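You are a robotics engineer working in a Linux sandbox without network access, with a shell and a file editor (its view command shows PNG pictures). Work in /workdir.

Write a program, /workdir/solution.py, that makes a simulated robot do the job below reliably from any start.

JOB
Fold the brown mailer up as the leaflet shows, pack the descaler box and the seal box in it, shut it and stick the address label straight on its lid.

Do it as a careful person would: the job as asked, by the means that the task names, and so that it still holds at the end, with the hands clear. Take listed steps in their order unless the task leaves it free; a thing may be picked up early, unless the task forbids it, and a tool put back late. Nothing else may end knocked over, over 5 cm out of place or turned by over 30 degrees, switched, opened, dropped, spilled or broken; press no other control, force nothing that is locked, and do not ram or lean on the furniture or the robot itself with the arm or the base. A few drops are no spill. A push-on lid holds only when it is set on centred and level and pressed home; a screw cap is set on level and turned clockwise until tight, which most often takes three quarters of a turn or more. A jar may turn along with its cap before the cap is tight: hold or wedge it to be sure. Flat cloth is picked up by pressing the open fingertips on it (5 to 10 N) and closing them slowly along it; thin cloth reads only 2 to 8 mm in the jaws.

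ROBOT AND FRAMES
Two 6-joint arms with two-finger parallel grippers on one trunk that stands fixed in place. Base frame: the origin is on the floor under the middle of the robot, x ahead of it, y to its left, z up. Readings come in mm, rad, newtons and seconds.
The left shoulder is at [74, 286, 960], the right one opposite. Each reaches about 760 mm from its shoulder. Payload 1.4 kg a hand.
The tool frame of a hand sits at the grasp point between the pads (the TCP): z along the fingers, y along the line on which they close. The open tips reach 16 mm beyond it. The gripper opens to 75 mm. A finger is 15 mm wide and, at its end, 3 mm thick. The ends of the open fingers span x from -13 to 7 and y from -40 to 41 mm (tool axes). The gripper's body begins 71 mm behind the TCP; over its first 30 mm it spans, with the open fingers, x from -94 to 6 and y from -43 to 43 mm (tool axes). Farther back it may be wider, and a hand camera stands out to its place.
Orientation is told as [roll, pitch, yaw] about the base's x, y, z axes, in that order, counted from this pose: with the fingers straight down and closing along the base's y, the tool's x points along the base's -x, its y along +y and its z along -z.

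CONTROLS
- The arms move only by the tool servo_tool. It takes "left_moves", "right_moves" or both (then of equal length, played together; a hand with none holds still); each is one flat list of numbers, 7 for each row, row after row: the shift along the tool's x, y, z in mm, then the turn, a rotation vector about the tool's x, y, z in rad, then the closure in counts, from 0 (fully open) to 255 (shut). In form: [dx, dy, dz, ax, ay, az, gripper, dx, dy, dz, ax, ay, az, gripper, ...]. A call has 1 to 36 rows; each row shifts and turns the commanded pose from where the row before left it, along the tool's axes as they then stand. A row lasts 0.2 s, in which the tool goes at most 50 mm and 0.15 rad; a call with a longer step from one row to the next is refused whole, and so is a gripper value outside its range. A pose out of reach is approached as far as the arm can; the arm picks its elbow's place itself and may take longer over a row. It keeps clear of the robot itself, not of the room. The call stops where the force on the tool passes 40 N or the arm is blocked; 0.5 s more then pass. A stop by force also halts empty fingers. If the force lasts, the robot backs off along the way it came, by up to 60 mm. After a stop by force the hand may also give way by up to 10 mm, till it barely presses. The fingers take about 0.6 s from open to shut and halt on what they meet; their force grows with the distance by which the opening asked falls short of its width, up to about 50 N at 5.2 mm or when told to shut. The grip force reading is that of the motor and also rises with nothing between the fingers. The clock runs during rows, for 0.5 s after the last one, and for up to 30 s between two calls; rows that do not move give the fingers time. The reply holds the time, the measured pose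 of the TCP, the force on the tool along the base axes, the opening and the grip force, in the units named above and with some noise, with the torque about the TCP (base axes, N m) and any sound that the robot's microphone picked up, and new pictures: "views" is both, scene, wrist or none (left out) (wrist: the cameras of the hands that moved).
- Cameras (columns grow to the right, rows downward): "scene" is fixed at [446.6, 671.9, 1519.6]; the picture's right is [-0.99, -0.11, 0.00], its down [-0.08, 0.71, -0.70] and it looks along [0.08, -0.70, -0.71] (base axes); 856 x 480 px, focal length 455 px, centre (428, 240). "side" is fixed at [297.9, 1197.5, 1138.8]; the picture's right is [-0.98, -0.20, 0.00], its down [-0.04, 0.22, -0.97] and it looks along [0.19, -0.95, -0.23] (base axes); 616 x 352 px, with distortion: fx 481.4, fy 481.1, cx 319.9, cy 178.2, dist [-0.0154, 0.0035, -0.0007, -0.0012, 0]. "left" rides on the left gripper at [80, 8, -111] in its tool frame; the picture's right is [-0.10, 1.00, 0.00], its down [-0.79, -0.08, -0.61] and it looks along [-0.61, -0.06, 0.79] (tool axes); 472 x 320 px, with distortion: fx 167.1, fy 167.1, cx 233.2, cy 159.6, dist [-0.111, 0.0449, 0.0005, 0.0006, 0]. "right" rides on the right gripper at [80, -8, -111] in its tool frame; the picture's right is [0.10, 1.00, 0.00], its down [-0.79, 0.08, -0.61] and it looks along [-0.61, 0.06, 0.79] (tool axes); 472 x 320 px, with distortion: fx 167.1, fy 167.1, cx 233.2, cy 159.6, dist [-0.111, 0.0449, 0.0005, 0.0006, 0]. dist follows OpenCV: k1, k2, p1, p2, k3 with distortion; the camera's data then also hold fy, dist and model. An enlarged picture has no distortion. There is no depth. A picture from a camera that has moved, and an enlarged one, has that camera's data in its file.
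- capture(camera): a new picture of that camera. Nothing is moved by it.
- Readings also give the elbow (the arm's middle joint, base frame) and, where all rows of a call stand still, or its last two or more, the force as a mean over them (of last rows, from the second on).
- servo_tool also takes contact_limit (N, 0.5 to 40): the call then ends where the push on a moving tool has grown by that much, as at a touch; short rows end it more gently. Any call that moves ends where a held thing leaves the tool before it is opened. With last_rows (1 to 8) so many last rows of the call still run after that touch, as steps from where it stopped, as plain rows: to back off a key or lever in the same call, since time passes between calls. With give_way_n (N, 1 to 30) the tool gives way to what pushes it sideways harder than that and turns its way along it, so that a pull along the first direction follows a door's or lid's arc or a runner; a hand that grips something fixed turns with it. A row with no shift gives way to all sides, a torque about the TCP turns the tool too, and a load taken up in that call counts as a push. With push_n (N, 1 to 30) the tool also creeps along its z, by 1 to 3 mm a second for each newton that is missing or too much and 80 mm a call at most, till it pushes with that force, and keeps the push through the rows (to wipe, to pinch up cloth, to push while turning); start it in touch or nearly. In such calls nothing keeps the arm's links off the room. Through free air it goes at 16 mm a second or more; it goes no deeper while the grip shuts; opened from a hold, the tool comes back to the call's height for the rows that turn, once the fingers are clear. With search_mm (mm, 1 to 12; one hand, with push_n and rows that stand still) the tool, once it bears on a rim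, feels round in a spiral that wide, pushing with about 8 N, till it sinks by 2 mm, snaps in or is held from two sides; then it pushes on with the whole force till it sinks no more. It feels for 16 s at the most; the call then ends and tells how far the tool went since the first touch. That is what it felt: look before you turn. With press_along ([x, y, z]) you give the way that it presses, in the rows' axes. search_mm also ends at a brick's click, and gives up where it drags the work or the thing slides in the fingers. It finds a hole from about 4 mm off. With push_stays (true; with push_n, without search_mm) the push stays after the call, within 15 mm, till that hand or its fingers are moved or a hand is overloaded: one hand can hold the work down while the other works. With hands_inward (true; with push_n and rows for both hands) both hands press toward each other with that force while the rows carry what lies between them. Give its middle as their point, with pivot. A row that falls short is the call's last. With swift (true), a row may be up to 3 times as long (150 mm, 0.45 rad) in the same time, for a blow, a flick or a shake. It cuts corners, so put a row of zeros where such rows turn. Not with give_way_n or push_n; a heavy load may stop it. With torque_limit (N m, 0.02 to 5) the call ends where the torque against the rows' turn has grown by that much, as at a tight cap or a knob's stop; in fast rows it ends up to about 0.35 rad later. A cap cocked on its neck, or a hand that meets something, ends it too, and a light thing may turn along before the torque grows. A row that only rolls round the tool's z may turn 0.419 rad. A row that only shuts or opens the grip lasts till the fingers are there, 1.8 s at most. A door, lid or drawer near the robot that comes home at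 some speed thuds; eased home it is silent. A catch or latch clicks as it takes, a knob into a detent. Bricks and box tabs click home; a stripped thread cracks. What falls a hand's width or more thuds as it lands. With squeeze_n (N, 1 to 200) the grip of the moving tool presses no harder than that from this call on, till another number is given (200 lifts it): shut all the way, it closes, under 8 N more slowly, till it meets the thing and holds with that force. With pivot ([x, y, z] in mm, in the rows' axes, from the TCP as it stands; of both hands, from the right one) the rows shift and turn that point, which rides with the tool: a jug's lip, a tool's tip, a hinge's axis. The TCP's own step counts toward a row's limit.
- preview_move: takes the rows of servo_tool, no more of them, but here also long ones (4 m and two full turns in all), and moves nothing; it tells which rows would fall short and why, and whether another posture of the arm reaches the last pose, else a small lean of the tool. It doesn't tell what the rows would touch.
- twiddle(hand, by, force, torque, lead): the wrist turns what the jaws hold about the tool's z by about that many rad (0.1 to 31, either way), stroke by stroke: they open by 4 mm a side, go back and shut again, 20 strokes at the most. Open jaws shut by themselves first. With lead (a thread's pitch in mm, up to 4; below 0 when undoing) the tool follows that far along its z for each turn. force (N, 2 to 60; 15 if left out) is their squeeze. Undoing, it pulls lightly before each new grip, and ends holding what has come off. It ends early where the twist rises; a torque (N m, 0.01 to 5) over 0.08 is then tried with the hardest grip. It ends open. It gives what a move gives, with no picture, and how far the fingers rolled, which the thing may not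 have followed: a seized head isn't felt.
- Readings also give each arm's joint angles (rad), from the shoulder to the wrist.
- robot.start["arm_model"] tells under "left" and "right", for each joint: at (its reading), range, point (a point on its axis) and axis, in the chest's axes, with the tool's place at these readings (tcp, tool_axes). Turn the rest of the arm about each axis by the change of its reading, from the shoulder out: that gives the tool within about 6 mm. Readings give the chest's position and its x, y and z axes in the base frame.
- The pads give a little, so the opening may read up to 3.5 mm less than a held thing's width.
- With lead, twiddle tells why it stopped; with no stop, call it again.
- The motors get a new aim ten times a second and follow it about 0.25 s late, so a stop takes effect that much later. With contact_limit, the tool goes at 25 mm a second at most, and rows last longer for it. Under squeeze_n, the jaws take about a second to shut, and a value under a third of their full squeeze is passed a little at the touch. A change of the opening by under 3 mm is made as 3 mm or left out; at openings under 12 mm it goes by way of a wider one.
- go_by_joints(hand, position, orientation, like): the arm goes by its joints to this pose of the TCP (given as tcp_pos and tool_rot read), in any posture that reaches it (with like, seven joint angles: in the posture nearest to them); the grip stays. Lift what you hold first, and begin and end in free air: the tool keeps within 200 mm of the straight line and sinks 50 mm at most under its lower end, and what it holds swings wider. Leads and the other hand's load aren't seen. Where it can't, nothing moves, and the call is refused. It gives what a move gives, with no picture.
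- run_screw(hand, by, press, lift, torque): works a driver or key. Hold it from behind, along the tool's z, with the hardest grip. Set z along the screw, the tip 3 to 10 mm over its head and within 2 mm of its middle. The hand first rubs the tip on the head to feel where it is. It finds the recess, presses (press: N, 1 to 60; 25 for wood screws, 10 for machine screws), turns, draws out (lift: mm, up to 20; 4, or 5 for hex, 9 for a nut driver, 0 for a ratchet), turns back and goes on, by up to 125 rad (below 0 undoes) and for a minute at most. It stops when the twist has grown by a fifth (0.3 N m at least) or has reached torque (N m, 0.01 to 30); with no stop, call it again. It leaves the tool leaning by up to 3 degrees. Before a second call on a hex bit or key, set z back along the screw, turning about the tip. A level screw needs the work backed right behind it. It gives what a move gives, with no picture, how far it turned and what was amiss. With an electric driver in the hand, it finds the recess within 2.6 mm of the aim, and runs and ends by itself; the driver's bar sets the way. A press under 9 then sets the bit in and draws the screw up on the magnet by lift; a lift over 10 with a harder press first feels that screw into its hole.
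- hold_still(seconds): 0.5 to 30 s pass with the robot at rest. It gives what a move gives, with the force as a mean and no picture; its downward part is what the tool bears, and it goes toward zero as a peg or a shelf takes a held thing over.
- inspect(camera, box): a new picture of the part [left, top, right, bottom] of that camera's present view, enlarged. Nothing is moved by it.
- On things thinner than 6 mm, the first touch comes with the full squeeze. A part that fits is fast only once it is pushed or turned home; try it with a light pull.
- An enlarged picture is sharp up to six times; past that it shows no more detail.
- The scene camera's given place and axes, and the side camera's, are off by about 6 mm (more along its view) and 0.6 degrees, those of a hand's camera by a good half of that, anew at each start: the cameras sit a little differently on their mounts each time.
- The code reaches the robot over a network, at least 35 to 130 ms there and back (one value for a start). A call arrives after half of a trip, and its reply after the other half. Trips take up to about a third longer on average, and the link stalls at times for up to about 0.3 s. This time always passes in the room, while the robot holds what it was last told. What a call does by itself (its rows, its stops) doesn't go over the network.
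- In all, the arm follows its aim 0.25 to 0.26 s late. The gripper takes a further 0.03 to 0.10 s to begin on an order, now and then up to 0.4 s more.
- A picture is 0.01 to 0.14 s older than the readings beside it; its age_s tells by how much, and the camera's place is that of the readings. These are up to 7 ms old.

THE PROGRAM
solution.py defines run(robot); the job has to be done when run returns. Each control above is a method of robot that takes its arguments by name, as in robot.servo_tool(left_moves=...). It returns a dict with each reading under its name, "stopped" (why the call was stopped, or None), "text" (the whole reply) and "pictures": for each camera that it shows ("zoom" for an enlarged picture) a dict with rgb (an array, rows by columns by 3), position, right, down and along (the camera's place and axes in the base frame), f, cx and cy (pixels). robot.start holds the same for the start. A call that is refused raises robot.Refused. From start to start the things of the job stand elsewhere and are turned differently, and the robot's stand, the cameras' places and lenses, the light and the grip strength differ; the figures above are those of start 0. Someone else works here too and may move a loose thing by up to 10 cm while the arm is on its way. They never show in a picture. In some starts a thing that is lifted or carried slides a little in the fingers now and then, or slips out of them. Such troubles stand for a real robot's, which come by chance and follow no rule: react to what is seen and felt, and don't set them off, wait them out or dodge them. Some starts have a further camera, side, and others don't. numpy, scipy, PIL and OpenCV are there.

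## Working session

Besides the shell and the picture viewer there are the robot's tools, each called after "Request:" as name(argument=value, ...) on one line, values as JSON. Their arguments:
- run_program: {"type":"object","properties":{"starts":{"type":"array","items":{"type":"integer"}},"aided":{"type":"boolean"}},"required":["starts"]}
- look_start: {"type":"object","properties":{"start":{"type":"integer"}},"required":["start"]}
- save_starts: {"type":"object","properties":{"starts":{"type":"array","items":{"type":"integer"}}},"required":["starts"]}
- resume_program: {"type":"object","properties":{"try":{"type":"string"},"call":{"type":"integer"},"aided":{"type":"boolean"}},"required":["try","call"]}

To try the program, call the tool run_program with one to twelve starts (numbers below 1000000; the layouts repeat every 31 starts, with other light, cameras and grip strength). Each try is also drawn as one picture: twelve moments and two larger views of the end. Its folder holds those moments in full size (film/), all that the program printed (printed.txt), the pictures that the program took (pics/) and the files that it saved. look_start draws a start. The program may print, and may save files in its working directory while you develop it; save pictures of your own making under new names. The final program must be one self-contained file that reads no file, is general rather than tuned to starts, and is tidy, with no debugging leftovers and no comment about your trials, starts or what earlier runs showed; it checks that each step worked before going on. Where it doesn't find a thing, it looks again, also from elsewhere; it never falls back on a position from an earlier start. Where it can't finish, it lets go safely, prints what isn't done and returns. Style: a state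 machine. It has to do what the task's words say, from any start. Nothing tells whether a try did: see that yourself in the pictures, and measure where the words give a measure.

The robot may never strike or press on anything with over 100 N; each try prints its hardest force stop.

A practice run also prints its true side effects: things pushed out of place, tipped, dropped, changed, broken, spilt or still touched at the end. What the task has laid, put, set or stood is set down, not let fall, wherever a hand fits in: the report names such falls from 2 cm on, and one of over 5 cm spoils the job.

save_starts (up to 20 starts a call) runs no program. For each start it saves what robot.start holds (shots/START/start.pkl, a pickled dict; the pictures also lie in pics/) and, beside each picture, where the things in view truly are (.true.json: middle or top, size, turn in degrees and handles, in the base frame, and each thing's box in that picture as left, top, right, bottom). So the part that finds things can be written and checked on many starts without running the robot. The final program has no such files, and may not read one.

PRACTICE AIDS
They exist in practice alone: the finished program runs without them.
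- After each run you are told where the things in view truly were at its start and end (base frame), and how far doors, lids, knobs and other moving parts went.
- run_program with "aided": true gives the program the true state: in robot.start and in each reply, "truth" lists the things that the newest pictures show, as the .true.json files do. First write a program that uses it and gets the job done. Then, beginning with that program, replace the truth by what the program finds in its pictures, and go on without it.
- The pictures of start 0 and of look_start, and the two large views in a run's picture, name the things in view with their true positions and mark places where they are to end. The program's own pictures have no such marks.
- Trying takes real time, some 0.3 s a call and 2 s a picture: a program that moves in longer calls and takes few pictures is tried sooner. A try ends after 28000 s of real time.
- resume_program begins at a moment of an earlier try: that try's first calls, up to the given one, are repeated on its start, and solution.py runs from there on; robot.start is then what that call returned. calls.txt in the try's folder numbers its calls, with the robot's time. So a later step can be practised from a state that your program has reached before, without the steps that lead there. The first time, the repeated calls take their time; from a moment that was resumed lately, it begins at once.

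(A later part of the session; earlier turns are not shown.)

```bash
cd /workdir && cat src/folding.py | head -330
```

```text
from skills import *

# ---------------------------------------------------------------- folding and shutting the mailer

TURNING_SPOT, WALL_SPOT = Frame(395, 280, 0), Frame(410, 235, 10)
ROLLING_SPOT, LEFT_SIDE_SPOT = Frame(388, 250, -78), Frame(410, 225, -84)
HOLD_DOWN, EAR_IS_IN, LID_IS_TUCKED = 15.0, 25.0, 72.0
PALM = vec(6, 0, -67)
EAR_KNOTS = (-36, 40, 100, 150)
EAR_STROKES = {  # how far back a right ear may stand and where it is touched; at each knot, the fingers' lean and where their flat side faces
    "back": (-46, (141, 96), ((-54, 20, 276), (-47, 25, 268), (-46, 42, 233), (-54, 55, 214))),
    "front": (-3, (136, -98), ((-46, 3, 249), (-46, 12, 249), (-46, 45, 249), (-62, 30, 249))),
}
LIFT_KNOTS = (20, 34, 46, 58, 66, 78)
LIFT_STROKE = (  # at each knot, the fingers' lean along u and v, their opening, and the share of the force that goes toward the crease
    (18, 56, 68, 0), (28, 49, 60, 0), (34, 42, 51, 0), (36, 36, 44, 0), (36, 49, 42, 0.2), (36, 58, 42, 0.3))
ROLL = (  # the inner and the outer fingertip, and the force, each outward and upward
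    ((180, 88), (207, 72), (0, 0)), ((150, 105), (187, 77), (-1, 0)), ((105, 120), (150, 73), (-1.5, 0)),
    ((63, 108), (116, 55), (-2, -1.5)), ((45, 85), (99, 40), (-2, -3)), ((42, 64), (99, 38), (-1, -2.5)),
    ((48, 40), (99, 30), (-1, -2)), ((54, 20), (99, 20), (-1, -2)), ((56, 8), (99, 9), (-1, -2)))
TUCK = (  # the lid's and the flap's angle, the fingers' lean and slack, and the force backward and downward
    (42, 78, 0, 20, 1.3, 1.6), (46, 92, 3, 10, 2.2, 2), (48, 106, 10, 5, 2.8, 2), (50, 118, 18, 3, 3, 1.8),
    (58, 118, 26, 2, 2.4, 2.2), (66, 120, 33, 2, 2, 2.6), (72, 124, 36, 2, 1.5, 3))
ROLL_ANEW = (((125, 98), (162, 36), (0, 0)), ((100, 102), (135, 42), (-1, 0)), ((65, 100), (108, 42), (-2, -1))) + ROLL[4:]


class Folding(Skills):
    def __init__(self, robot):
        super().__init__(robot)
        self.clicks_before = {}

    def find_blank(self):
        """Looks for the flat mailer with the scene camera, and failing that with a hand's."""
        self.park("left", "right")
        for side, spot in ((None, None), ("left", (430, 200)), ("right", (430, 0)), ("left", (400, 350))):
            view = self.lookout(side, vec(*spot, TABLE), 400) if side else self.eyes.scene_view()
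            place, score = find_blank(view.camera)
            self.park("left", "right")
            if score > 0.45:
                self.mailer = Mailer(place)
                return
        raise Trouble("the flat mailer was not found")

    def slide_blank(self, target):
        self.pin("left", self.mailer.place(0, 0, CARD), tool_axes(-Z, -X), force=6)
        self.drag("left", target.origin)
        self.lift_off("left")

    def turn_blank(self, yaw, spot, way):
        """The right hand pins the middle of the floor and the left one pushes a spot of the blank's edge round it."""
        hands, place = self.hands, self.mailer.place
        outward = unit((place.origin - SHOULDER["right"]) * [1, 1, 0])
        self.pin("right", place(0, 0, CARD), tool_axes(1.1 * outward - Z, np.cross(outward, Z)), force=6)

        def on_edge(frame, off=0.0, force=0.0):
            point, push = frame(spot - off * way), frame.axes @ way
            away = (point - SHOULDER["left"]) * [1, 1, 0]
            axes = tool_axes(unit(away) * np.clip((np.linalg.norm(away) - 380) / 350, 0, 1) - Z, -away)
            goal = touching(point, axes, -Z, force=3)
            return goal.shifted(-push * (push @ axes @ (touching(point, axes, push).at - goal.at)), force=goal.force + force * push)

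        self.pin("left", on_edge(place, 10).point, on_edge(place, 10).axes, force=3)
        frames = [Frame(*place.origin[:2], angle) for angle in np.linspace(place.yaw, yaw, 2 + int(abs(yaw - place.yaw) / 8))]
        hands.move(speed=80, left=[on_edge(frame, force=3) for frame in frames])
        hands.settle("left", pressed=[Z], within=3)
        self.show("turned", "left", "right")
        self.lift_off("left")
        self.lift_off("right")
        self.mailer.place = frames[-1]

    def wall_pusher(self, panel, across, radius, lean):
        """The goals in which a fingertip pushes a wall over; its lean and its distance from the crease go by the angle."""
        def pushing(angle, force=0.0, off=0.0):
            spot = across, PANELS[panel][2][1] * (HALF_DEPTH + radius(angle))
            goal = self.pushing(panel, spot, self.mailer.place.axes @ lean(angle), angle, off=off)
            return goal.but(force=force * unit(goal.force)) if force else goal

        return pushing

    def crush(self, force, rest):
        """Presses a folded-over wall down till the left fingertip has sunk to a share of its height."""
        arm, heights = self.hands["left"], []
        for share in (0.55, 0.8, 0.95) + (1,) * 13:
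            self.hands.press(dwell=2, left=share * force)
            heights.append(arm.point(arm.goal.at)[2] - TABLE - CARD)
            self.show(f"press {share} {self.mailer.place.local(arm.point(arm.goal.at)).round()}", "left")
            if heights[-1] < rest * heights[0]:
                break

    def raise_back_wall(self):
        """Lifts the lid's edge, slips a finger under it up to the back wall, and presses that wall over toward the floor."""
        hands, place = self.hands, self.mailer.place
        self.swing("left", Goal(place(0, FLAP_EDGE + 30, 110), place.axes @ leaning(0, -5, -U), OPEN))
        self.pin("right", place(0, 2, CARD), place.axes @ leaning(33, 28, -U), force=9)
        self.bear_down("right", hands["right"].goal.but(force=place.axes @ vec(0, 1.5, -11)))
        if self.mailer.point("flap", 0, FLAP_EDGE)[2] < TABLE + 25:
            self.scoop("left", "back", (0, FLAP_EDGE), place.axes @ leaning(0, -5, -U), 44, 4.5, curl=0.04)
            self.mailer.angles.update(lid=12)
            self.look({"flap": 10, "lid": 15, "back": 5})
        if self.mailer.point("flap", 0, FLAP_EDGE)[2] < TABLE + 9:
            raise Trouble("the lid was not lifted off the table")
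        place = self.mailer.place

        def wedge(radius, degrees, askew, lean, force=(0, 0, 0)):
            along, up = polar(degrees)
            return Goal(place(0, HALF_DEPTH + radius * along, radius * up), place.axes @ about(Z, askew) @ leaning(0, -lean, -U), force=place.axes @ force)

        hands.move(left=[wedge(280, 30, 20, 20), wedge(265, 6, 25, 42), wedge(255, 2, 25, 45), wedge(205, 3, 22, 50),
                         wedge(185, 20, 18, 52), wedge(165, 48, 10, 55), wedge(148, 59, 8, 56)])
        hands.move(speed=100, left=[wedge(102, 48, 5, 58), wedge(82, 12, 0, 58)])
        hands.settle("left", within=2)
        hands.move(speed=60, left=[wedge(70, 3, 0, 58, (0, 0, -1)), wedge(50, 3, 0, 58, (0, -2, -1))])
        pushing = self.wall_pusher("back", 0, lambda angle: np.interp(angle, (100, 130), (52, 60)),
                                   lambda angle: leaning(0, -np.interp(angle, (110, 135, 150), (58, 46, 22)), -U))
        for angle, force in ((20, 4), (45, 4), (75, 4), (100, 5), (120, 7), (133, 9), (141, 11)):
            hands.track("left", [pushing(angle, force)])
            self.show(f"push {angle}", "left")
        hands.press(left=place.axes @ vec(0, -2.5, -9))
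        self.lift_off("right", place.axes @ vec(-20, -130, 70))
        self.park("right")
        self.show("unpinned", "left")
        hands.move(left=hands["left"].goal.but(axes=pushing(150).axes))
        self.crush(place.axes @ vec(0, -7.5, -30), 0.47)
        hands.move(speed=100, left=[pushing(150, 10), pushing(135, 3)] + [pushing(angle, off=2) for angle in (115, 90, 70)])
        self.lift_off("left", place.axes @ vec(0, 75, 0))
        self.mailer.angles.update({"back": 90, "lid": -10, "left back ear": -36, "right back ear": -36})
        self.mailer.place = place.moved(*-25 * place.axes[:2, 1], 0)
        self.look({"back": 20, "lid": 15, "flap": 10}, 20)

    def wedge_front_wall(self):
        """The left hand tips the mailer by its lid, so that a right finger gets under the front wall."""
        hands, place = self.hands, self.mailer.place
        axes, flap = place.axes, self.mailer.poses()["flap"][0]
        grip = self.mailer.gripping("flap", (0, 268), 0.5 * U, 50)
        self.swing("left", grip.shifted(75 * flap[:, 1]))
        hands.settle("left", within=2)
        hands.move(left=grip)
        self.close_on("left", grip, squeeze=25)
        shift = vec(0, 303 - place.origin[1], 0)
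        self.mailer.place = place = place.moved(*shift[:2], 0)
        down = grip.shifted(1.12 * shift, gap=0)
        hands.move(speed=80, left=[grip.shifted(10 * Z, gap=0), down.turned(place(-120, 0, 0), about(axes[:, 1], -10)).shifted(6 * Z)])
        hands.settle("left", within=3)
        self.show("lifted", "left")

        def wedge(v):
            return touching(place(-24, v, 1), axes @ leaning(8, 58, -U), -Z, OPEN)

        self.swing("right", wedge(-150).shifted(70 * Z))
        hands.move(right=[wedge(-162).shifted(45 * Z), wedge(-162).shifted(2 * Z)])
        hands.settle("right", within=2)
        hands.move(speed=60, right=wedge(-108).but(force=axes @ vec(0, 1, -1)))
        self.show("under", "right")
        hands.move(speed=60, left=down)
        hands["left"].holding = False
        hands.move(dwell=3, left=down.but(gap=50))
        hands.move(left=down.shifted(70 * flap[:, 1], gap=50))
        self.look({"front": 10, "back": 5, "lid": 5}, 15)

    def pin_floor(self):
        """The left hand comes down aslant, clear of the standing lid, and rights itself once it bears on the floor."""
        if not self.hands["left"].goal.force.any():
            axes, spot = self.mailer.place.axes, self.mailer.place(28, 13, CARD)
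            self.pin("left", spot, axes @ leaning(0, 17, -U), force=8, way=axes @ vec(0, -62, 170))
            self.bear_down("left", touching(spot, axes @ leaning(0, 4, -U), -Z, force=18))
            self.show("pinned", "left", "right")
            if np.linalg.norm(self.hands["left"].miss()[:3]) > 14:
                raise Trouble("the floor could not be pinned")

    def lift_front_wall(self):
        """With the floor pinned, the right finger's pad lifts the front wall by its edge, and its tip then pushes it past upright.
        It does so in short strokes that each end eased, and their force goes by how readily the wall follows."""
        hands, arm, place = self.hands, self.hands["right"], self.mailer.place
        self.pin_floor()

        def lifting(angle, stage, force=0.0, off=0.0):
            along_u, along_v, gap, inward = (np.interp(stage, LIFT_KNOTS, values) for values in zip(*LIFT_STROKE))
            goal = self.pushing("front", (-24, -HALF_DEPTH - 51), place.axes @ leaning(along_u, along_v, -U), angle, gap, off, -Z)
            along, up = polar(angle)
            return goal.but(force=force * place.axes @ vec(0, up + inward * along, along - inward * up))

        angle, stage, force = 10, 0, 4.0
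        for _ in range(24):
            stage = max(stage + 3, angle + 10)
            strokes = [lifting(angle + 10, stage, less) for less in np.arange(force, 0.5, -0.25)]
            goal = min(strokes, key=lambda goal: max(arm.strain(goal), MOST_LIFT))
            hands.move(speed=80, turn=25, right=[strokes[0]] * 3 + [goal])
            arm.correct([goal.force], gain=0.5)
            _, v, height = place.local(arm.point(goal.at))
            reached = np.degrees(np.arctan2(height, -HALF_DEPTH - v))
            angle, force = reached, np.clip(force + (angle + 8 - reached) / 12, 3, 8)
            self.show(f"lift {angle:.0f} {stage:.0f} {force:.1f}", "right")
            if angle > 90:
                break
        arm.trim, rest = np.zeros(6), lifting(angle / 2, 100, off=3)
        hands.move(right=[lifting(0.75 * angle, 100, 2), rest, rest.shifted(-50 * rest.axes[:, 2])])
        self.mailer.angles["front"] = angle / 2
        self.look({"front": 10}, 6)

    def overfold_front_wall(self):
        """With the floor pinned, the shut right fingers push the front wall so far over that it springs back to nearly upright."""
        hands, start = self.hands, self.mailer.angles["front"]
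        self.pin_floor()
        pushing = self.wall_pusher("front", -24, lambda angle: 53,
                                   lambda angle: leaning(np.interp(angle, (40, 120), (8, 32)), np.interp(angle, (70, 130), (58, 45)), -U))
        ready = pushing(start, off=7)
        behind = ready.shifted(-45 * ready.axes[:, 2])
        if self.parked("right"):
            self.swing("right", behind.shifted(40 * Z))
        hands.move(dwell=2, right=behind)
        hands.settle("right", within=3, tries=2)
        hands.move(right=ready)
        hands.settle("right", within=2)
        self.show("again", "right")
        for angle, force in ((70, 2), (90, 4), (110, 5.5), (128, 6.5), (138, 8)):
            hands.track("right", [pushing(angle, force)])
            self.show(f"push {angle}", "right")
        hands["right"].trim = np.zeros(6)
        hands.move(speed=80, right=[pushing(128, 3)] + [pushing(angle, off=2) for angle in (110, 90, 72, 60)])
        self.lift_off("right", self.mailer.place.axes @ vec(-20, -40, 90))
        self.lift_off("left", 110 * Z)
        self.mailer.angles.update({"front": 73, "left front ear": -3, "right front ear": -3})
        self.look({"front": 20, "back": 6, "lid": 8}, 12)

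    def close_on(self, side, goal, least=1.2, squeeze=40):
        self.hands.move(dwell=5, options={"squeeze_n": squeeze}, **{side: goal.but(gap=0)})
        if self.hands[side].gap < least:
            raise Trouble(f"the {side} hand closed on nothing")
        self.hands[side].holding = True

    def take_over(self, side, grip, way, least, spot):
        """A hand comes down along a wall and closes on it; the hand that held the mailer till then lets go."""
        self.swing(side, grip.shifted(1.6 * way))
        self.hands.move(speed=100, **{side: grip.shifted(way)})
        self.hands.settle(side, within=1.5)
        self.hands.move(speed=80, **{side: grip})
        self.hands.settle(side, within=1.5)
        self.close_on(side, grip, least)
        self.release()
        self.note_hold(side, spot)

    def hold_front(self, across, skew):
        """The left hand takes the front wall, unless it holds the mailer already, and sets that wall upright."""
        if self.held and self.held[0] == "left":
            return
        mailer, spot = self.mailer, vec(across, -HALF_DEPTH, 0)
        grip = mailer.gripping("front", (across, -103), skew * U, 36)
        self.take_over("left", grip, -50 * mailer.poses()["front"][0][:, 1], 1.2, spot)
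        turn = about(mailer.place.axes[:, 0], mailer.angles["front"] - 90)
        self.hands.move(speed=60, left=grip.turned(mailer.point("front", *spot[:2]), turn, gap=0))
        mailer.angles["front"] = 90
        self.note_hold("left", spot)

    def hold_side(self, side):
        """A hand takes the rolled wall on its side, unless it holds the mailer already."""
        if not (self.held and self.held[0] == side):
            place, spot = self.mailer.place, SIGN[side] * 95 * U
            self.take_over(side, Goal(place(spot + vec(0, -10, 25)), place.axes @ leaning(0, 36, -V), 34), 55 * Z, 6, spot)

    def carry(self, target, press=HOLD_DOWN, helped=False, within=20.0):
        """The hand that holds the mailer sets it in a place, unless it lies there, and presses it on the table; the other may go along."""
        hands, place, side = self.hands, self.mailer.place, self.held[0]
        goals = {side: hands[side].goal.but(force=(0, 0, 0))}
        if helped:
            goals[OTHER[side]] = hands[OTHER[side]].goal
        shift, turn = target.origin - place.origin, target.yaw - place.yaw
        if self.lies_at(target, within) and abs(turn) < within / 4:
            return hands.move(speed=60, **{side: goals[side].but(force=-press * Z)})
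        places = [place.moved(*shift[:2] * t, turn * t).raised(5) for t in np.linspace(0, 1, 2 + int(abs(turn) / 15))]
        self.mailer.place = target
        hands.move(speed=100, turn=30, **{hand: [goal.carried(place, there) for there in places] for hand, goal in goals.items()})
        hands.settle(side, within=1.5)
        goals[side] = goals[side].but(force=-press * Z)
        hands.move(speed=40, **{hand: goal.carried(place, target) for hand, goal in goals.items()})
        self.show("set down", side)

    def fold_ears(self, side):
        self.look({"back": 5, "lid": 5, f"{side} back ear": 8, f"{side} front ear": 8})
        self.fold_ear(side, "back")
        self.fold_ear(side, "front")

    def ears_are_in(self, side):
        """An ear that still stands out shows against the table; one that is in hardly shows at all."""
        ears = f"{side} back ear", f"{side} front ear"
        self.look({"back": 8, "lid": 4, **dict.fromkeys(ears, 45)})
        folded = [ear for ear in ears if self.mailer.angles[ear] > EAR_IS_IN]
        self.mailer.angles.update(dict.fromkeys(folded, 83))
        return len(folded) == 2

    def fold_ear(self, side, wall, most=150):
        """Sweeps an ear round with the closed fingertips, so far that it springs back to about square."""
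        hands, s, ear = self.hands, SIGN[side], f"{side} {wall} ear"
        start, (u, v), leans = EAR_STROKES[wall]

        def pushing(angle, off=0.0):
            along_u, along_v, facing = (np.interp(angle, EAR_KNOTS, values) for values in zip(*leans))
            axes = self.mailer.place.axes @ leaning(s * along_u, along_v, vec(*polar(facing), 0) * [s, 1, 1])
            return self.pushing(ear, (s * u, v - (angle - 60) / 20 * (wall == "back")), axes, angle, off=off)

        self.follow()
        ready = pushing(start, 14)
        beside = ready.shifted(self.mailer.place.axes @ vec(s * 12, 10, 4) * (wall == "back"))
        self.swing(side, ready.shifted(-70 * ready.axes[:, 2] + 15 * Z))
        hands.move(speed=100, **{side: beside.shifted(-35 * ready.axes[:, 2])})
        hands.settle(side, within=2)
        hands.move(speed=100, **{side: [beside, ready]})
        self.show("ready", side)
        for angles in np.array_split(np.linspace(start, most, 14), 5):
            self.follow()
            hands.move(speed=70, **{side: [pushing(angle) for angle in angles]})
            hands[side].correct(gain=0.5)
            self.show(f"ear {angles[-1]:.0f}", side)
        hands.settle(side, within=1.5, tries=2)
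        self.show("most", side)
        hands.move(speed=80, **{side: [pushing(angle, 2) for angle in (most - 15, 105, 85)]})
        self.lift_off(side, -70 * hands[side].goal.axes[:, 2])
        self.mailer.angles[ear] = 0.54 * most

    def raise_side(self, side, target=None):
        """Scoops up a side's inner wall, grips it, and draws the outer wall up by it while the mailer slides to the target."""
        hands, holder, s = self.hands, OTHER[side], SIGN[side]
        self.follow()
        down, place, skew, inner = hands[holder].goal, self.mailer.place, 0.65 * V, f"{side} inner"

        def folded(outer, rolled):
            return self.mailer.folded({f"{side} outer": outer, f"{side} rim": rolled / 2, inner: rolled / 2})

        outward, axes = s * place.axes[:, 0], folded(8, 54).gripping(inner, (0, 0), skew).axes

        def on_edge(angle, gap, off=0.0):
```

```bash
cd /workdir && sed -n 331,620p src/folding.py
```

```text
            along, up = polar(angle)
            force = min(1.6, angle / 15) * (along * Z - up * outward) - 1.5 * along * (along * outward + up * Z)
            return Goal(place(s * (164 + (66 + off) * along), -8, 14 - 4 * up + 66 * up), axes, gap,
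                        vec(0, np.sign(axes[:, 1] @ outward) * gap / 2, 6), 0 * Z if off else force)

        self.swing(side, on_edge(0, 60, 14).shifted(60 * Z))
        rolled = self.mailer.angles[f"{holder} outer"] > 45
        lifted = place.raised(8, vec(-s * (HALF_WIDTH if rolled else SIDE_EDGE), 0, 0), about(V, -(2.2 if rolled else 1.5) * s))
        hands.move(speed=80, **{side: on_edge(0, 60, 14), holder: down.carried(place, lifted, force=Z)})
        hands.settle(side, within=2)
        self.show("beside", side, holder)
        hands.move(speed=40, **{side: on_edge(0, 60, -5)})
        hands[side].correct([Z], gain=0.5)
        hands.move(speed=40, **{side: [on_edge(4, 60, -5), on_edge(14, 60)]})
        self.show("on edge", side, holder)
        hands.move(speed=60, **{side: on_edge(30, 60), holder: down})
        for angle, gap in ((30, 60), (45, 50), (60, 40), (68, 30)):
            hands.track(side, [on_edge(angle, gap)])
            self.show(f"scooped {angle}", side, holder)

        def pulling(outer, rolled, gap=0.0, force=0.0):
            state = folded(outer, rolled)
            return state.gripping(inner, (214 * s, -8), skew, gap).but(force=force * state.poses()[f"{side} outer"][0][:, 2])

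        self.follow()
        hands.track(side, [pulling(5, 57, 26)])
        hands.settle(side, within=2)
        self.show("round", side)
        self.close_on(side, pulling(5, 57))
        self.show("gripped", side)
        hands[side].trim = np.zeros(6)
        hands.move(speed=60, **{side: [pulling(20, 48, force=1.5), pulling(35, 38, force=2)]})
        self.show("pulled", side, holder)
        if target:
            self.carry(target, helped=True)
            self.show("carried", side, holder)
        for outer, rolled in ((55, 25), (75, 12), (88, 2), (96, -4)):
            self.follow()
            hands.move(speed=60, **{side: pulling(outer, rolled, force=1.5 + outer / 60)})
            turn = folded(outer, rolled).poses()[f"{side} outer"][0]
            hands[side].correct([turn[:, 0], turn[:, 1]], gain=0.6)
            self.show(f"outer {outer}", side, holder)
            if np.linalg.norm(hands[side].miss()[:3]) > 45:
                break
        hands[side].trim = np.zeros(6)
        hands.move(speed=80, **{side: [pulling(75, 12, force=1), pulling(55, 25)]})
        hands[side].holding = False
        hands.move(dwell=2, **{side: pulling(55, 25, 40)})
        hands.move(**{side: pulling(55, 25, 40).shifted(50 * Z)})
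        self.mailer = folded(45, 20)
        self.look({f"{side} outer": 20, f"{side} rim": 10, "back": 5})

    def stand_back_wall(self, side):
        """Turns the back wall quite upright by its folded ear, which would else hold the side's rim up."""
        hands, place = self.hands, self.mailer.place
        grip = Goal(place(SIGN[side] * 99, 35, 49), place.axes @ leaning(0, 43, -V), 36)
        self.swing(side, grip.shifted(60 * Z))
        hands.move(**{side: grip.shifted(30 * Z)})
        hands.settle(side, within=2)
        hands.move(speed=80, **{side: grip})
        hands.settle(side, within=2, tries=2)
        self.close_on(side, grip, -np.inf, 30)
        self.show("ear", side)
        drawn = grip.turned(place(0, HALF_DEPTH, 0), about(place.axes[:, 0], np.clip(96 - self.mailer.angles["back"], 7, 17)))
        hands.move(speed=40, dwell=2, **{side: drawn.shifted(-3 * SIGN[side] * place.axes[:, 0], gap=0, force=place.axes @ vec(0, -1.5, -1.5))})
        self.show("stood", side)
        self.let_go(side, 30, 70 * Z)
        self.mailer.angles["back"] = 90
        self.look({f"{side} outer": 15}, 4)

    def straddling(self, side, inner, outer, force=(0, 0)):
        """The goal with the fingers across a side wall; each tip, and the force, is given outward and upward."""
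        s, place = SIGN[side], self.mailer.place
        span = np.subtract(outer, inner)
        along, lean = (np.interp(inner[1], (8, 60), values) for values in ((11, 4), (36, 33)))
        axes = place.axes @ about(V, s * np.degrees(np.arctan2(-span[1], span[0]))) @ leaning(0, lean, -V)
        gap = np.linalg.norm(span)
        at = TIP - Y * gap / 2 * np.sign(axes[:, 1] @ place.axes[:, 0] * s)
        return Goal(place(s * inner[0], along, inner[1]), axes, gap, at, place.axes @ vec(s * force[0], 0, force[1]))

    def roll_side(self, side):
        """One finger holds the outer wall up while the other rolls the inner wall over and down, and then draws it home."""
        hands, outward = self.hands, SIGN[side] * self.mailer.place.axes[:, 0]
        self.clicks_before.setdefault(side, hands.heard.count("click"))
        if self.mailer.angles[f"{side} rim"] + self.mailer.angles[f"{side} inner"] < 60:
            if self.mailer.angles["back"] < 88 or side == "right":
                self.stand_back_wall(side)
            u, _, height = abs(self.mailer.place.local(self.mailer.point(f"{side} inner", SIGN[side] * SIDE_EDGE, 0)))
            edge = vec(max(u, 180), min(height, 101))
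            start, path = self.straddling(side, edge + (25, -21), edge + (48, -32)), ((edge + (2, -21), edge + (27, -34), (0, 0)), *ROLL)
        else:
            start, path = self.straddling(side, (150, 96), (185, 34)), ROLL_ANEW
        self.swing(side, start.shifted(60 * Z))
        hands.move(**{side: start})
        hands.settle(side, within=2)
        for inner, outer, force in path:
            hands.track(side, [self.straddling(side, inner, outer, force)], pressed=[outward] if outer[0] < 100 else ())
            self.show(f"roll {inner}", side)
            if np.linalg.norm(hands[side].miss()[:3]) > 22:
                raise Trouble(f"the {side} hand was caught in rolling the wall")
        self.mailer.angles.update({f"{side} outer": 60, f"{side} rim": 55, f"{side} inner": 65})
        hands.settle(side, pressed=[outward], within=1.5, tries=2)
        self.show("low", side)
        for inner in (65, 74, 82):
            hands.move(speed=40, dwell=1, options={"squeeze_n": 30}, **{side: self.straddling(side, (inner, 8), (99, 8 + (99 - inner) / 20), (-1, -1))})
            self.show(f"close {inner}", side)
        self.seat_tabs(side)
        self.mailer.angles.update({f"{side} {part}": 90 for part in ("outer", "rim", "inner", "front ear", "back ear")})
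        self.look({"lid": 5, f"{side} outer": 20})
        if self.mailer.angles[f"{side} outer"] < 75:
            raise Trouble(f"the {side} wall has sprung open")
        self.mailer.angles[f"{side} outer"] = 90

    def seat_tabs(self, side):
        """A pinch at the wall's foot brings the tabs over their slots; they sink when the fingers only guide it and the palm presses the rim."""
        hands, arm, s, place = self.hands, self.hands[side], SIGN[side], self.mailer.place
        pinch = self.straddling(side, (94, 8), (95, 8)).but(gap=0)
        hands.move(speed=60, dwell=4, options={"squeeze_n": 35}, **{side: pinch})
        self.mailer.place = place = place.moved(*(place.local(arm.point())[0] - s * 95.3) * place.axes[:2, 0], 0)
        self.note_hold(*self.held[:2])
        self.show(f"pinched {place.local(arm.point()).round()}", side, OTHER[side])
        arm.trim = np.zeros(6)
        hands.move(dwell=2, **{side: pinch.but(point=arm.point(pinch.at), gap=16)})
        palm = Goal(place(s * 95.3, -40, WALL + 5), place.axes @ leaning(0, 46, -V), 16, PALM)
        hands.move(speed=60, **{side: palm})
        for gap in (9.2, 9.0, 9.5, 8.6, 9.2, 8.0, 9.8):
            hands.move(dwell=6, **{side: palm.but(gap=gap)})
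            self.show(f"shut {gap} g{arm.gap}", side)
            for goal in (palm.but(force=-8 * Z, gap=gap), palm.but(force=-14 * Z, gap=gap), palm.but(force=-14 * Z)):
                if hands.heard.count("click") < self.clicks_before[side] + 2:
                    hands.move(speed=80, dwell=3, **{side: goal})
                    self.show(f"palm {goal.force[2]} g{arm.gap} {hands.heard.count('click')}", side)
            if hands.heard.count("click") >= self.clicks_before[side] + 2:
                self.lift_off(side, 6 * Z)
                return self.let_go(side, 30, 60 * Z)
            hands.move(speed=100, **{side: palm})
        raise Trouble(f"the {side} tabs did not click")

    def crease(self, side, holding, states, rest):
        """Takes a free panel between the fingers, bends it through the states, and lets it go where it rests."""
        hands, grip = self.hands, holding(self.mailer, 0.0).but(gap=40, force=(0, 0, 0))
        self.swing(side, grip.shifted(-75 * grip.axes[:, 2]))
        hands.move(**{side: grip.shifted(-40 * grip.axes[:, 2])})
        hands.settle(side, within=2)
        hands.move(speed=80, **{side: grip})
        hands.settle(side, within=2, tries=2)
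        self.close_on(side, grip)
        self.show("gripped", side)
        for share, state in enumerate(states, 1):
            hands.track(side, [holding(self.mailer.folded(state), share / len(states))])
            self.show(f"bend {list(state.values())}", side, OTHER[side])
        hands[side].trim = np.zeros(6)
        half = {name: (rest[name] + states[-1][name]) / 2 for name in rest}
        hands.move(speed=80, **{side: [holding(self.mailer.folded(state), share).but(force=(0, 0, 0)) for state, share in ((half, 0.8), (rest, 0.6))]})
        self.mailer.angles.update(rest)
        self.let_go(side, 34, -70 * hands[side].goal.axes[:, 2])

    def fold_wing(self, side):
        wing = f"{side} wing"
        self.look({"lid": 8, wing: 5})
        if self.mailer.angles[wing] < 38:
            self.crease_wing(side)
        self.pinch_wing(side)
        self.look({"lid": 8, wing: 20})

    def crease_wing(self, side):
        s, wing = SIGN[side], f"{side} wing"

        def holding(state, share):
            return state.gripping(wing, (s * 131, 207), -0.7 * V, flat_side=-V)

        self.follow()
        self.crease(side, holding, [{wing: angle} for angle in (30, 60, 88, 110)], {wing: 55})

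    def pinch_wing(self, side, most=168.0):
        """One finger sweeps a creased wing over while the other goes behind the lid; closing folds it nearly flat."""
        hands, s, wing, radius = self.hands, SIGN[side], f"{side} wing", 42
        start = self.mailer.angles[wing]

        def pinching(angle, off=0.0):
            lid = self.mailer.poses()["lid"][0]
            gap = radius * polar(max(angle, 90))[1] + np.interp(angle, (105, 145, most), (16, 3, 0))
            goal = self.pushing(wing, (s * (WING_HINGE + radius), 207), lid @ tool_axes(-s * U - 0.58 * V, s * U), angle, gap, off, lid[:, 2])
            return goal.but(force=np.interp(angle, (start, 110, 125, most), (0, 1.2, 1.2, 0.4)) * np.linalg.norm(goal.force) * -s * lid[:, 0])

        self.follow()
        ready = pinching(start, 14)
        self.swing(side, ready.shifted(-70 * ready.axes[:, 2]))
        hands.move(**{side: ready.shifted(-30 * ready.axes[:, 2])})
        hands.settle(side, within=2)
        hands.move(speed=80, **{side: [ready, pinching(start)]})
        for angle in (start + 14, start + 28, 98, 112, 126, 140, 154):
            self.follow()
            hands.track(side, [pinching(angle)])
            self.show(f"sweep {angle:.0f}", side, OTHER[side])
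        self.follow()
        hands.move(dwell=3, **{side: pinching(most)})
        self.show(f"pinched {hands[side].gap}", side, OTHER[side])
        hands[side].trim = np.zeros(6)
        clear = pinching(most).held_at(np.zeros(3)).shifted(26 * self.mailer.poses()["lid"][0][:, 2], gap=OPEN, force=(0, 0, 0))
        hands.move(speed=80, **{side: [pinching(145), pinching(125), clear]})
        hands.move(**{side: clear.shifted(-110 * clear.axes[:, 2])})
        self.mailer.angles[wing] = 0.54 * most

    def lean_lid(self):
        """The underside of the fingers bears on the lid's top edge and draws it forward, so that the wings enter."""
        hands, place = self.hands, self.mailer.place

        def bearing(angle, off=0.0):
            state, axes = self.mailer.folded({"lid": angle}), place.axes @ leaning(0, max(48, angle), -V)
            lid = state.poses()["lid"][0]
            return Goal(state.point("lid", 0, FLAP_HINGE + 1.5, 0) - off * axes[:, 0], axes, 40, vec(7, 0, -2),
                        0 * Z if off else 1.3 * lid[:, 2] - 2.5 * lid[:, 1])

        start = self.mailer.angles["lid"]
        self.swing("left", bearing(start, 50))
        hands.move(left=bearing(start, 12))
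        hands.settle("left", within=2)
        for angles in np.array_split(np.linspace(start, 56, 12), 4):
            hands.move(speed=60, left=[bearing(angle) for angle in angles])
            self.show(f"lean {angles[-1]:.0f}", "left")
        hands.move(speed=80, left=[bearing(45).but(force=(0, 0, 0)), bearing(30, 5), bearing(25, 50)])
        self.mailer.angles["lid"] = 30
        self.park("left")
        self.look({"lid": 15, "flap": 15})

    def tuck_lid(self):
        """With the right hand behind the box, one left finger folds the flap in while the other leads the lid down."""
        hands, place = self.hands, self.mailer.place
        stops = [touching(place(70, HALF_DEPTH + 13 + lean / 5, 0), place.axes @ leaning(steep, lean, -V), -Z)
                 for lean in (0, 4, 8, 12, 16) for steep in (-42, -35, -49)]
        stop = max(stops, key=lambda stop: min(8, self.room("right", [stop, stop.shifted(70 * unit(Z - stop.axes[:, 2]))], self.fixtures)))
        self.pin("right", stop.point, stop.axes, force=9, way=70 * unit(Z - stop.axes[:, 2]))
        self.show("backstop", "right")

        def straddling(lid, flap, lean, slack=0.0, back=0.0, down=0.0, off=0.0):
            state, axes = self.mailer.folded({"lid": lid, "flap": flap}), place.axes @ about(U, lean) @ leaning(18, 0, -U)
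            backward = np.sign(axes[:, 1] @ place.axes[:, 1])
            spot, inward = state.point("flap", 34, FLAP_HINGE + 45, -off), state.poses()["lid"][0][:, 2]
            gap = min(OPEN, slack + backward * (state.point("lid", 0, FLAP_HINGE, 0) - spot) @ inward / (axes[:, 1] @ inward))
            return Goal(spot, axes, gap, TIP + vec(7, -backward * gap / 2, 0), place.axes @ vec(0, back, -down))

        def pressing(lid, lean, gap, force):
            state, axes = self.mailer.folded({"lid": lid}), place.axes @ about(U, lean) @ leaning(18, 0, -U)
            return Goal(state.point("lid", 34, FLAP_HINGE - 52, 0), axes, gap, TIP + vec(7, gap / 2 * np.sign(axes[:, 1] @ place.axes[:, 1]), 0), -force * Z)

        lid, flap = self.mailer.angles["lid"], self.mailer.angles["flap"]
        ready = straddling(lid, flap, 8, OPEN, off=8)
        self.swing("left", ready.shifted(40 * Z))
        hands.move(left=ready)
        hands.settle("left", within=2)
        for angle, *rest in ((29, flap + 10, 4, OPEN, 0.3, 0.7), *TUCK):
            hands.track("left", [straddling(max(angle, lid + 2), *rest)], speed=40)
            self.show(f"tuck {angle:.0f} {rest[0]:.0f}", "left", "right")
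        for state in ((73, 22, 57, 4.5), (75, 6, 57, 4.5), (78, 3, OPEN, 4.5), (90, 3, OPEN, 5), (90, 3, OPEN, 10)):
            hands.move(speed=40, dwell=1, left=pressing(*state))
            self.show(f"pressed {state}", "left")
        self.lift_off("left", 110 * Z)
        self.lift_off("right")
        self.look_at_lid()

    def press_lid(self):
        """Presses the lid home near its front edge; tells how much higher than on a shut lid the fingertips come to rest."""
        place, arm = self.mailer.place, self.hands["left"]
        self.pin("left", place(0, -40, WALL + CARD / 2), place.axes @ leaning(0, 0, -V), force=10)
        proud = -arm.miss()[2]
        self.show(f"proud {proud:.1f}", "left")
        self.lift_off("left")
        return proud

    def look_at_lid(self):
        """Looks whether the lid has stayed down, and if it has not, how its flap stands."""
        self.mailer.angles.update(lid=90, flap=90)
        self.park("left", "right")
        self.look({"lid": 25}, 12)
        if self.mailer.angles["lid"] < LID_IS_TUCKED:
            self.mailer.angles["flap"] = 60
            self.look({"lid": 15, "flap": 25})

    def crease_flap(self, side):
        def holding(state, share):
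            goal = state.gripping("flap", (0, 288), -SIGN[side] * np.tan(np.radians(62 - 10 * share)) * U)
            return goal.but(force=-2 * state.poses()["lid"][0][:, 2])

        self.look({"lid": 8, "flap": 5})
        states = [{"lid": lid, "flap": flap} for lid, flap in ((-18, 35), (-32, 70), (-40, 96), (-44, 116))]
        self.crease(side, holding, states, {"lid": -15, "flap": 55})
        self.look({"lid": 10, "flap": 20})
```

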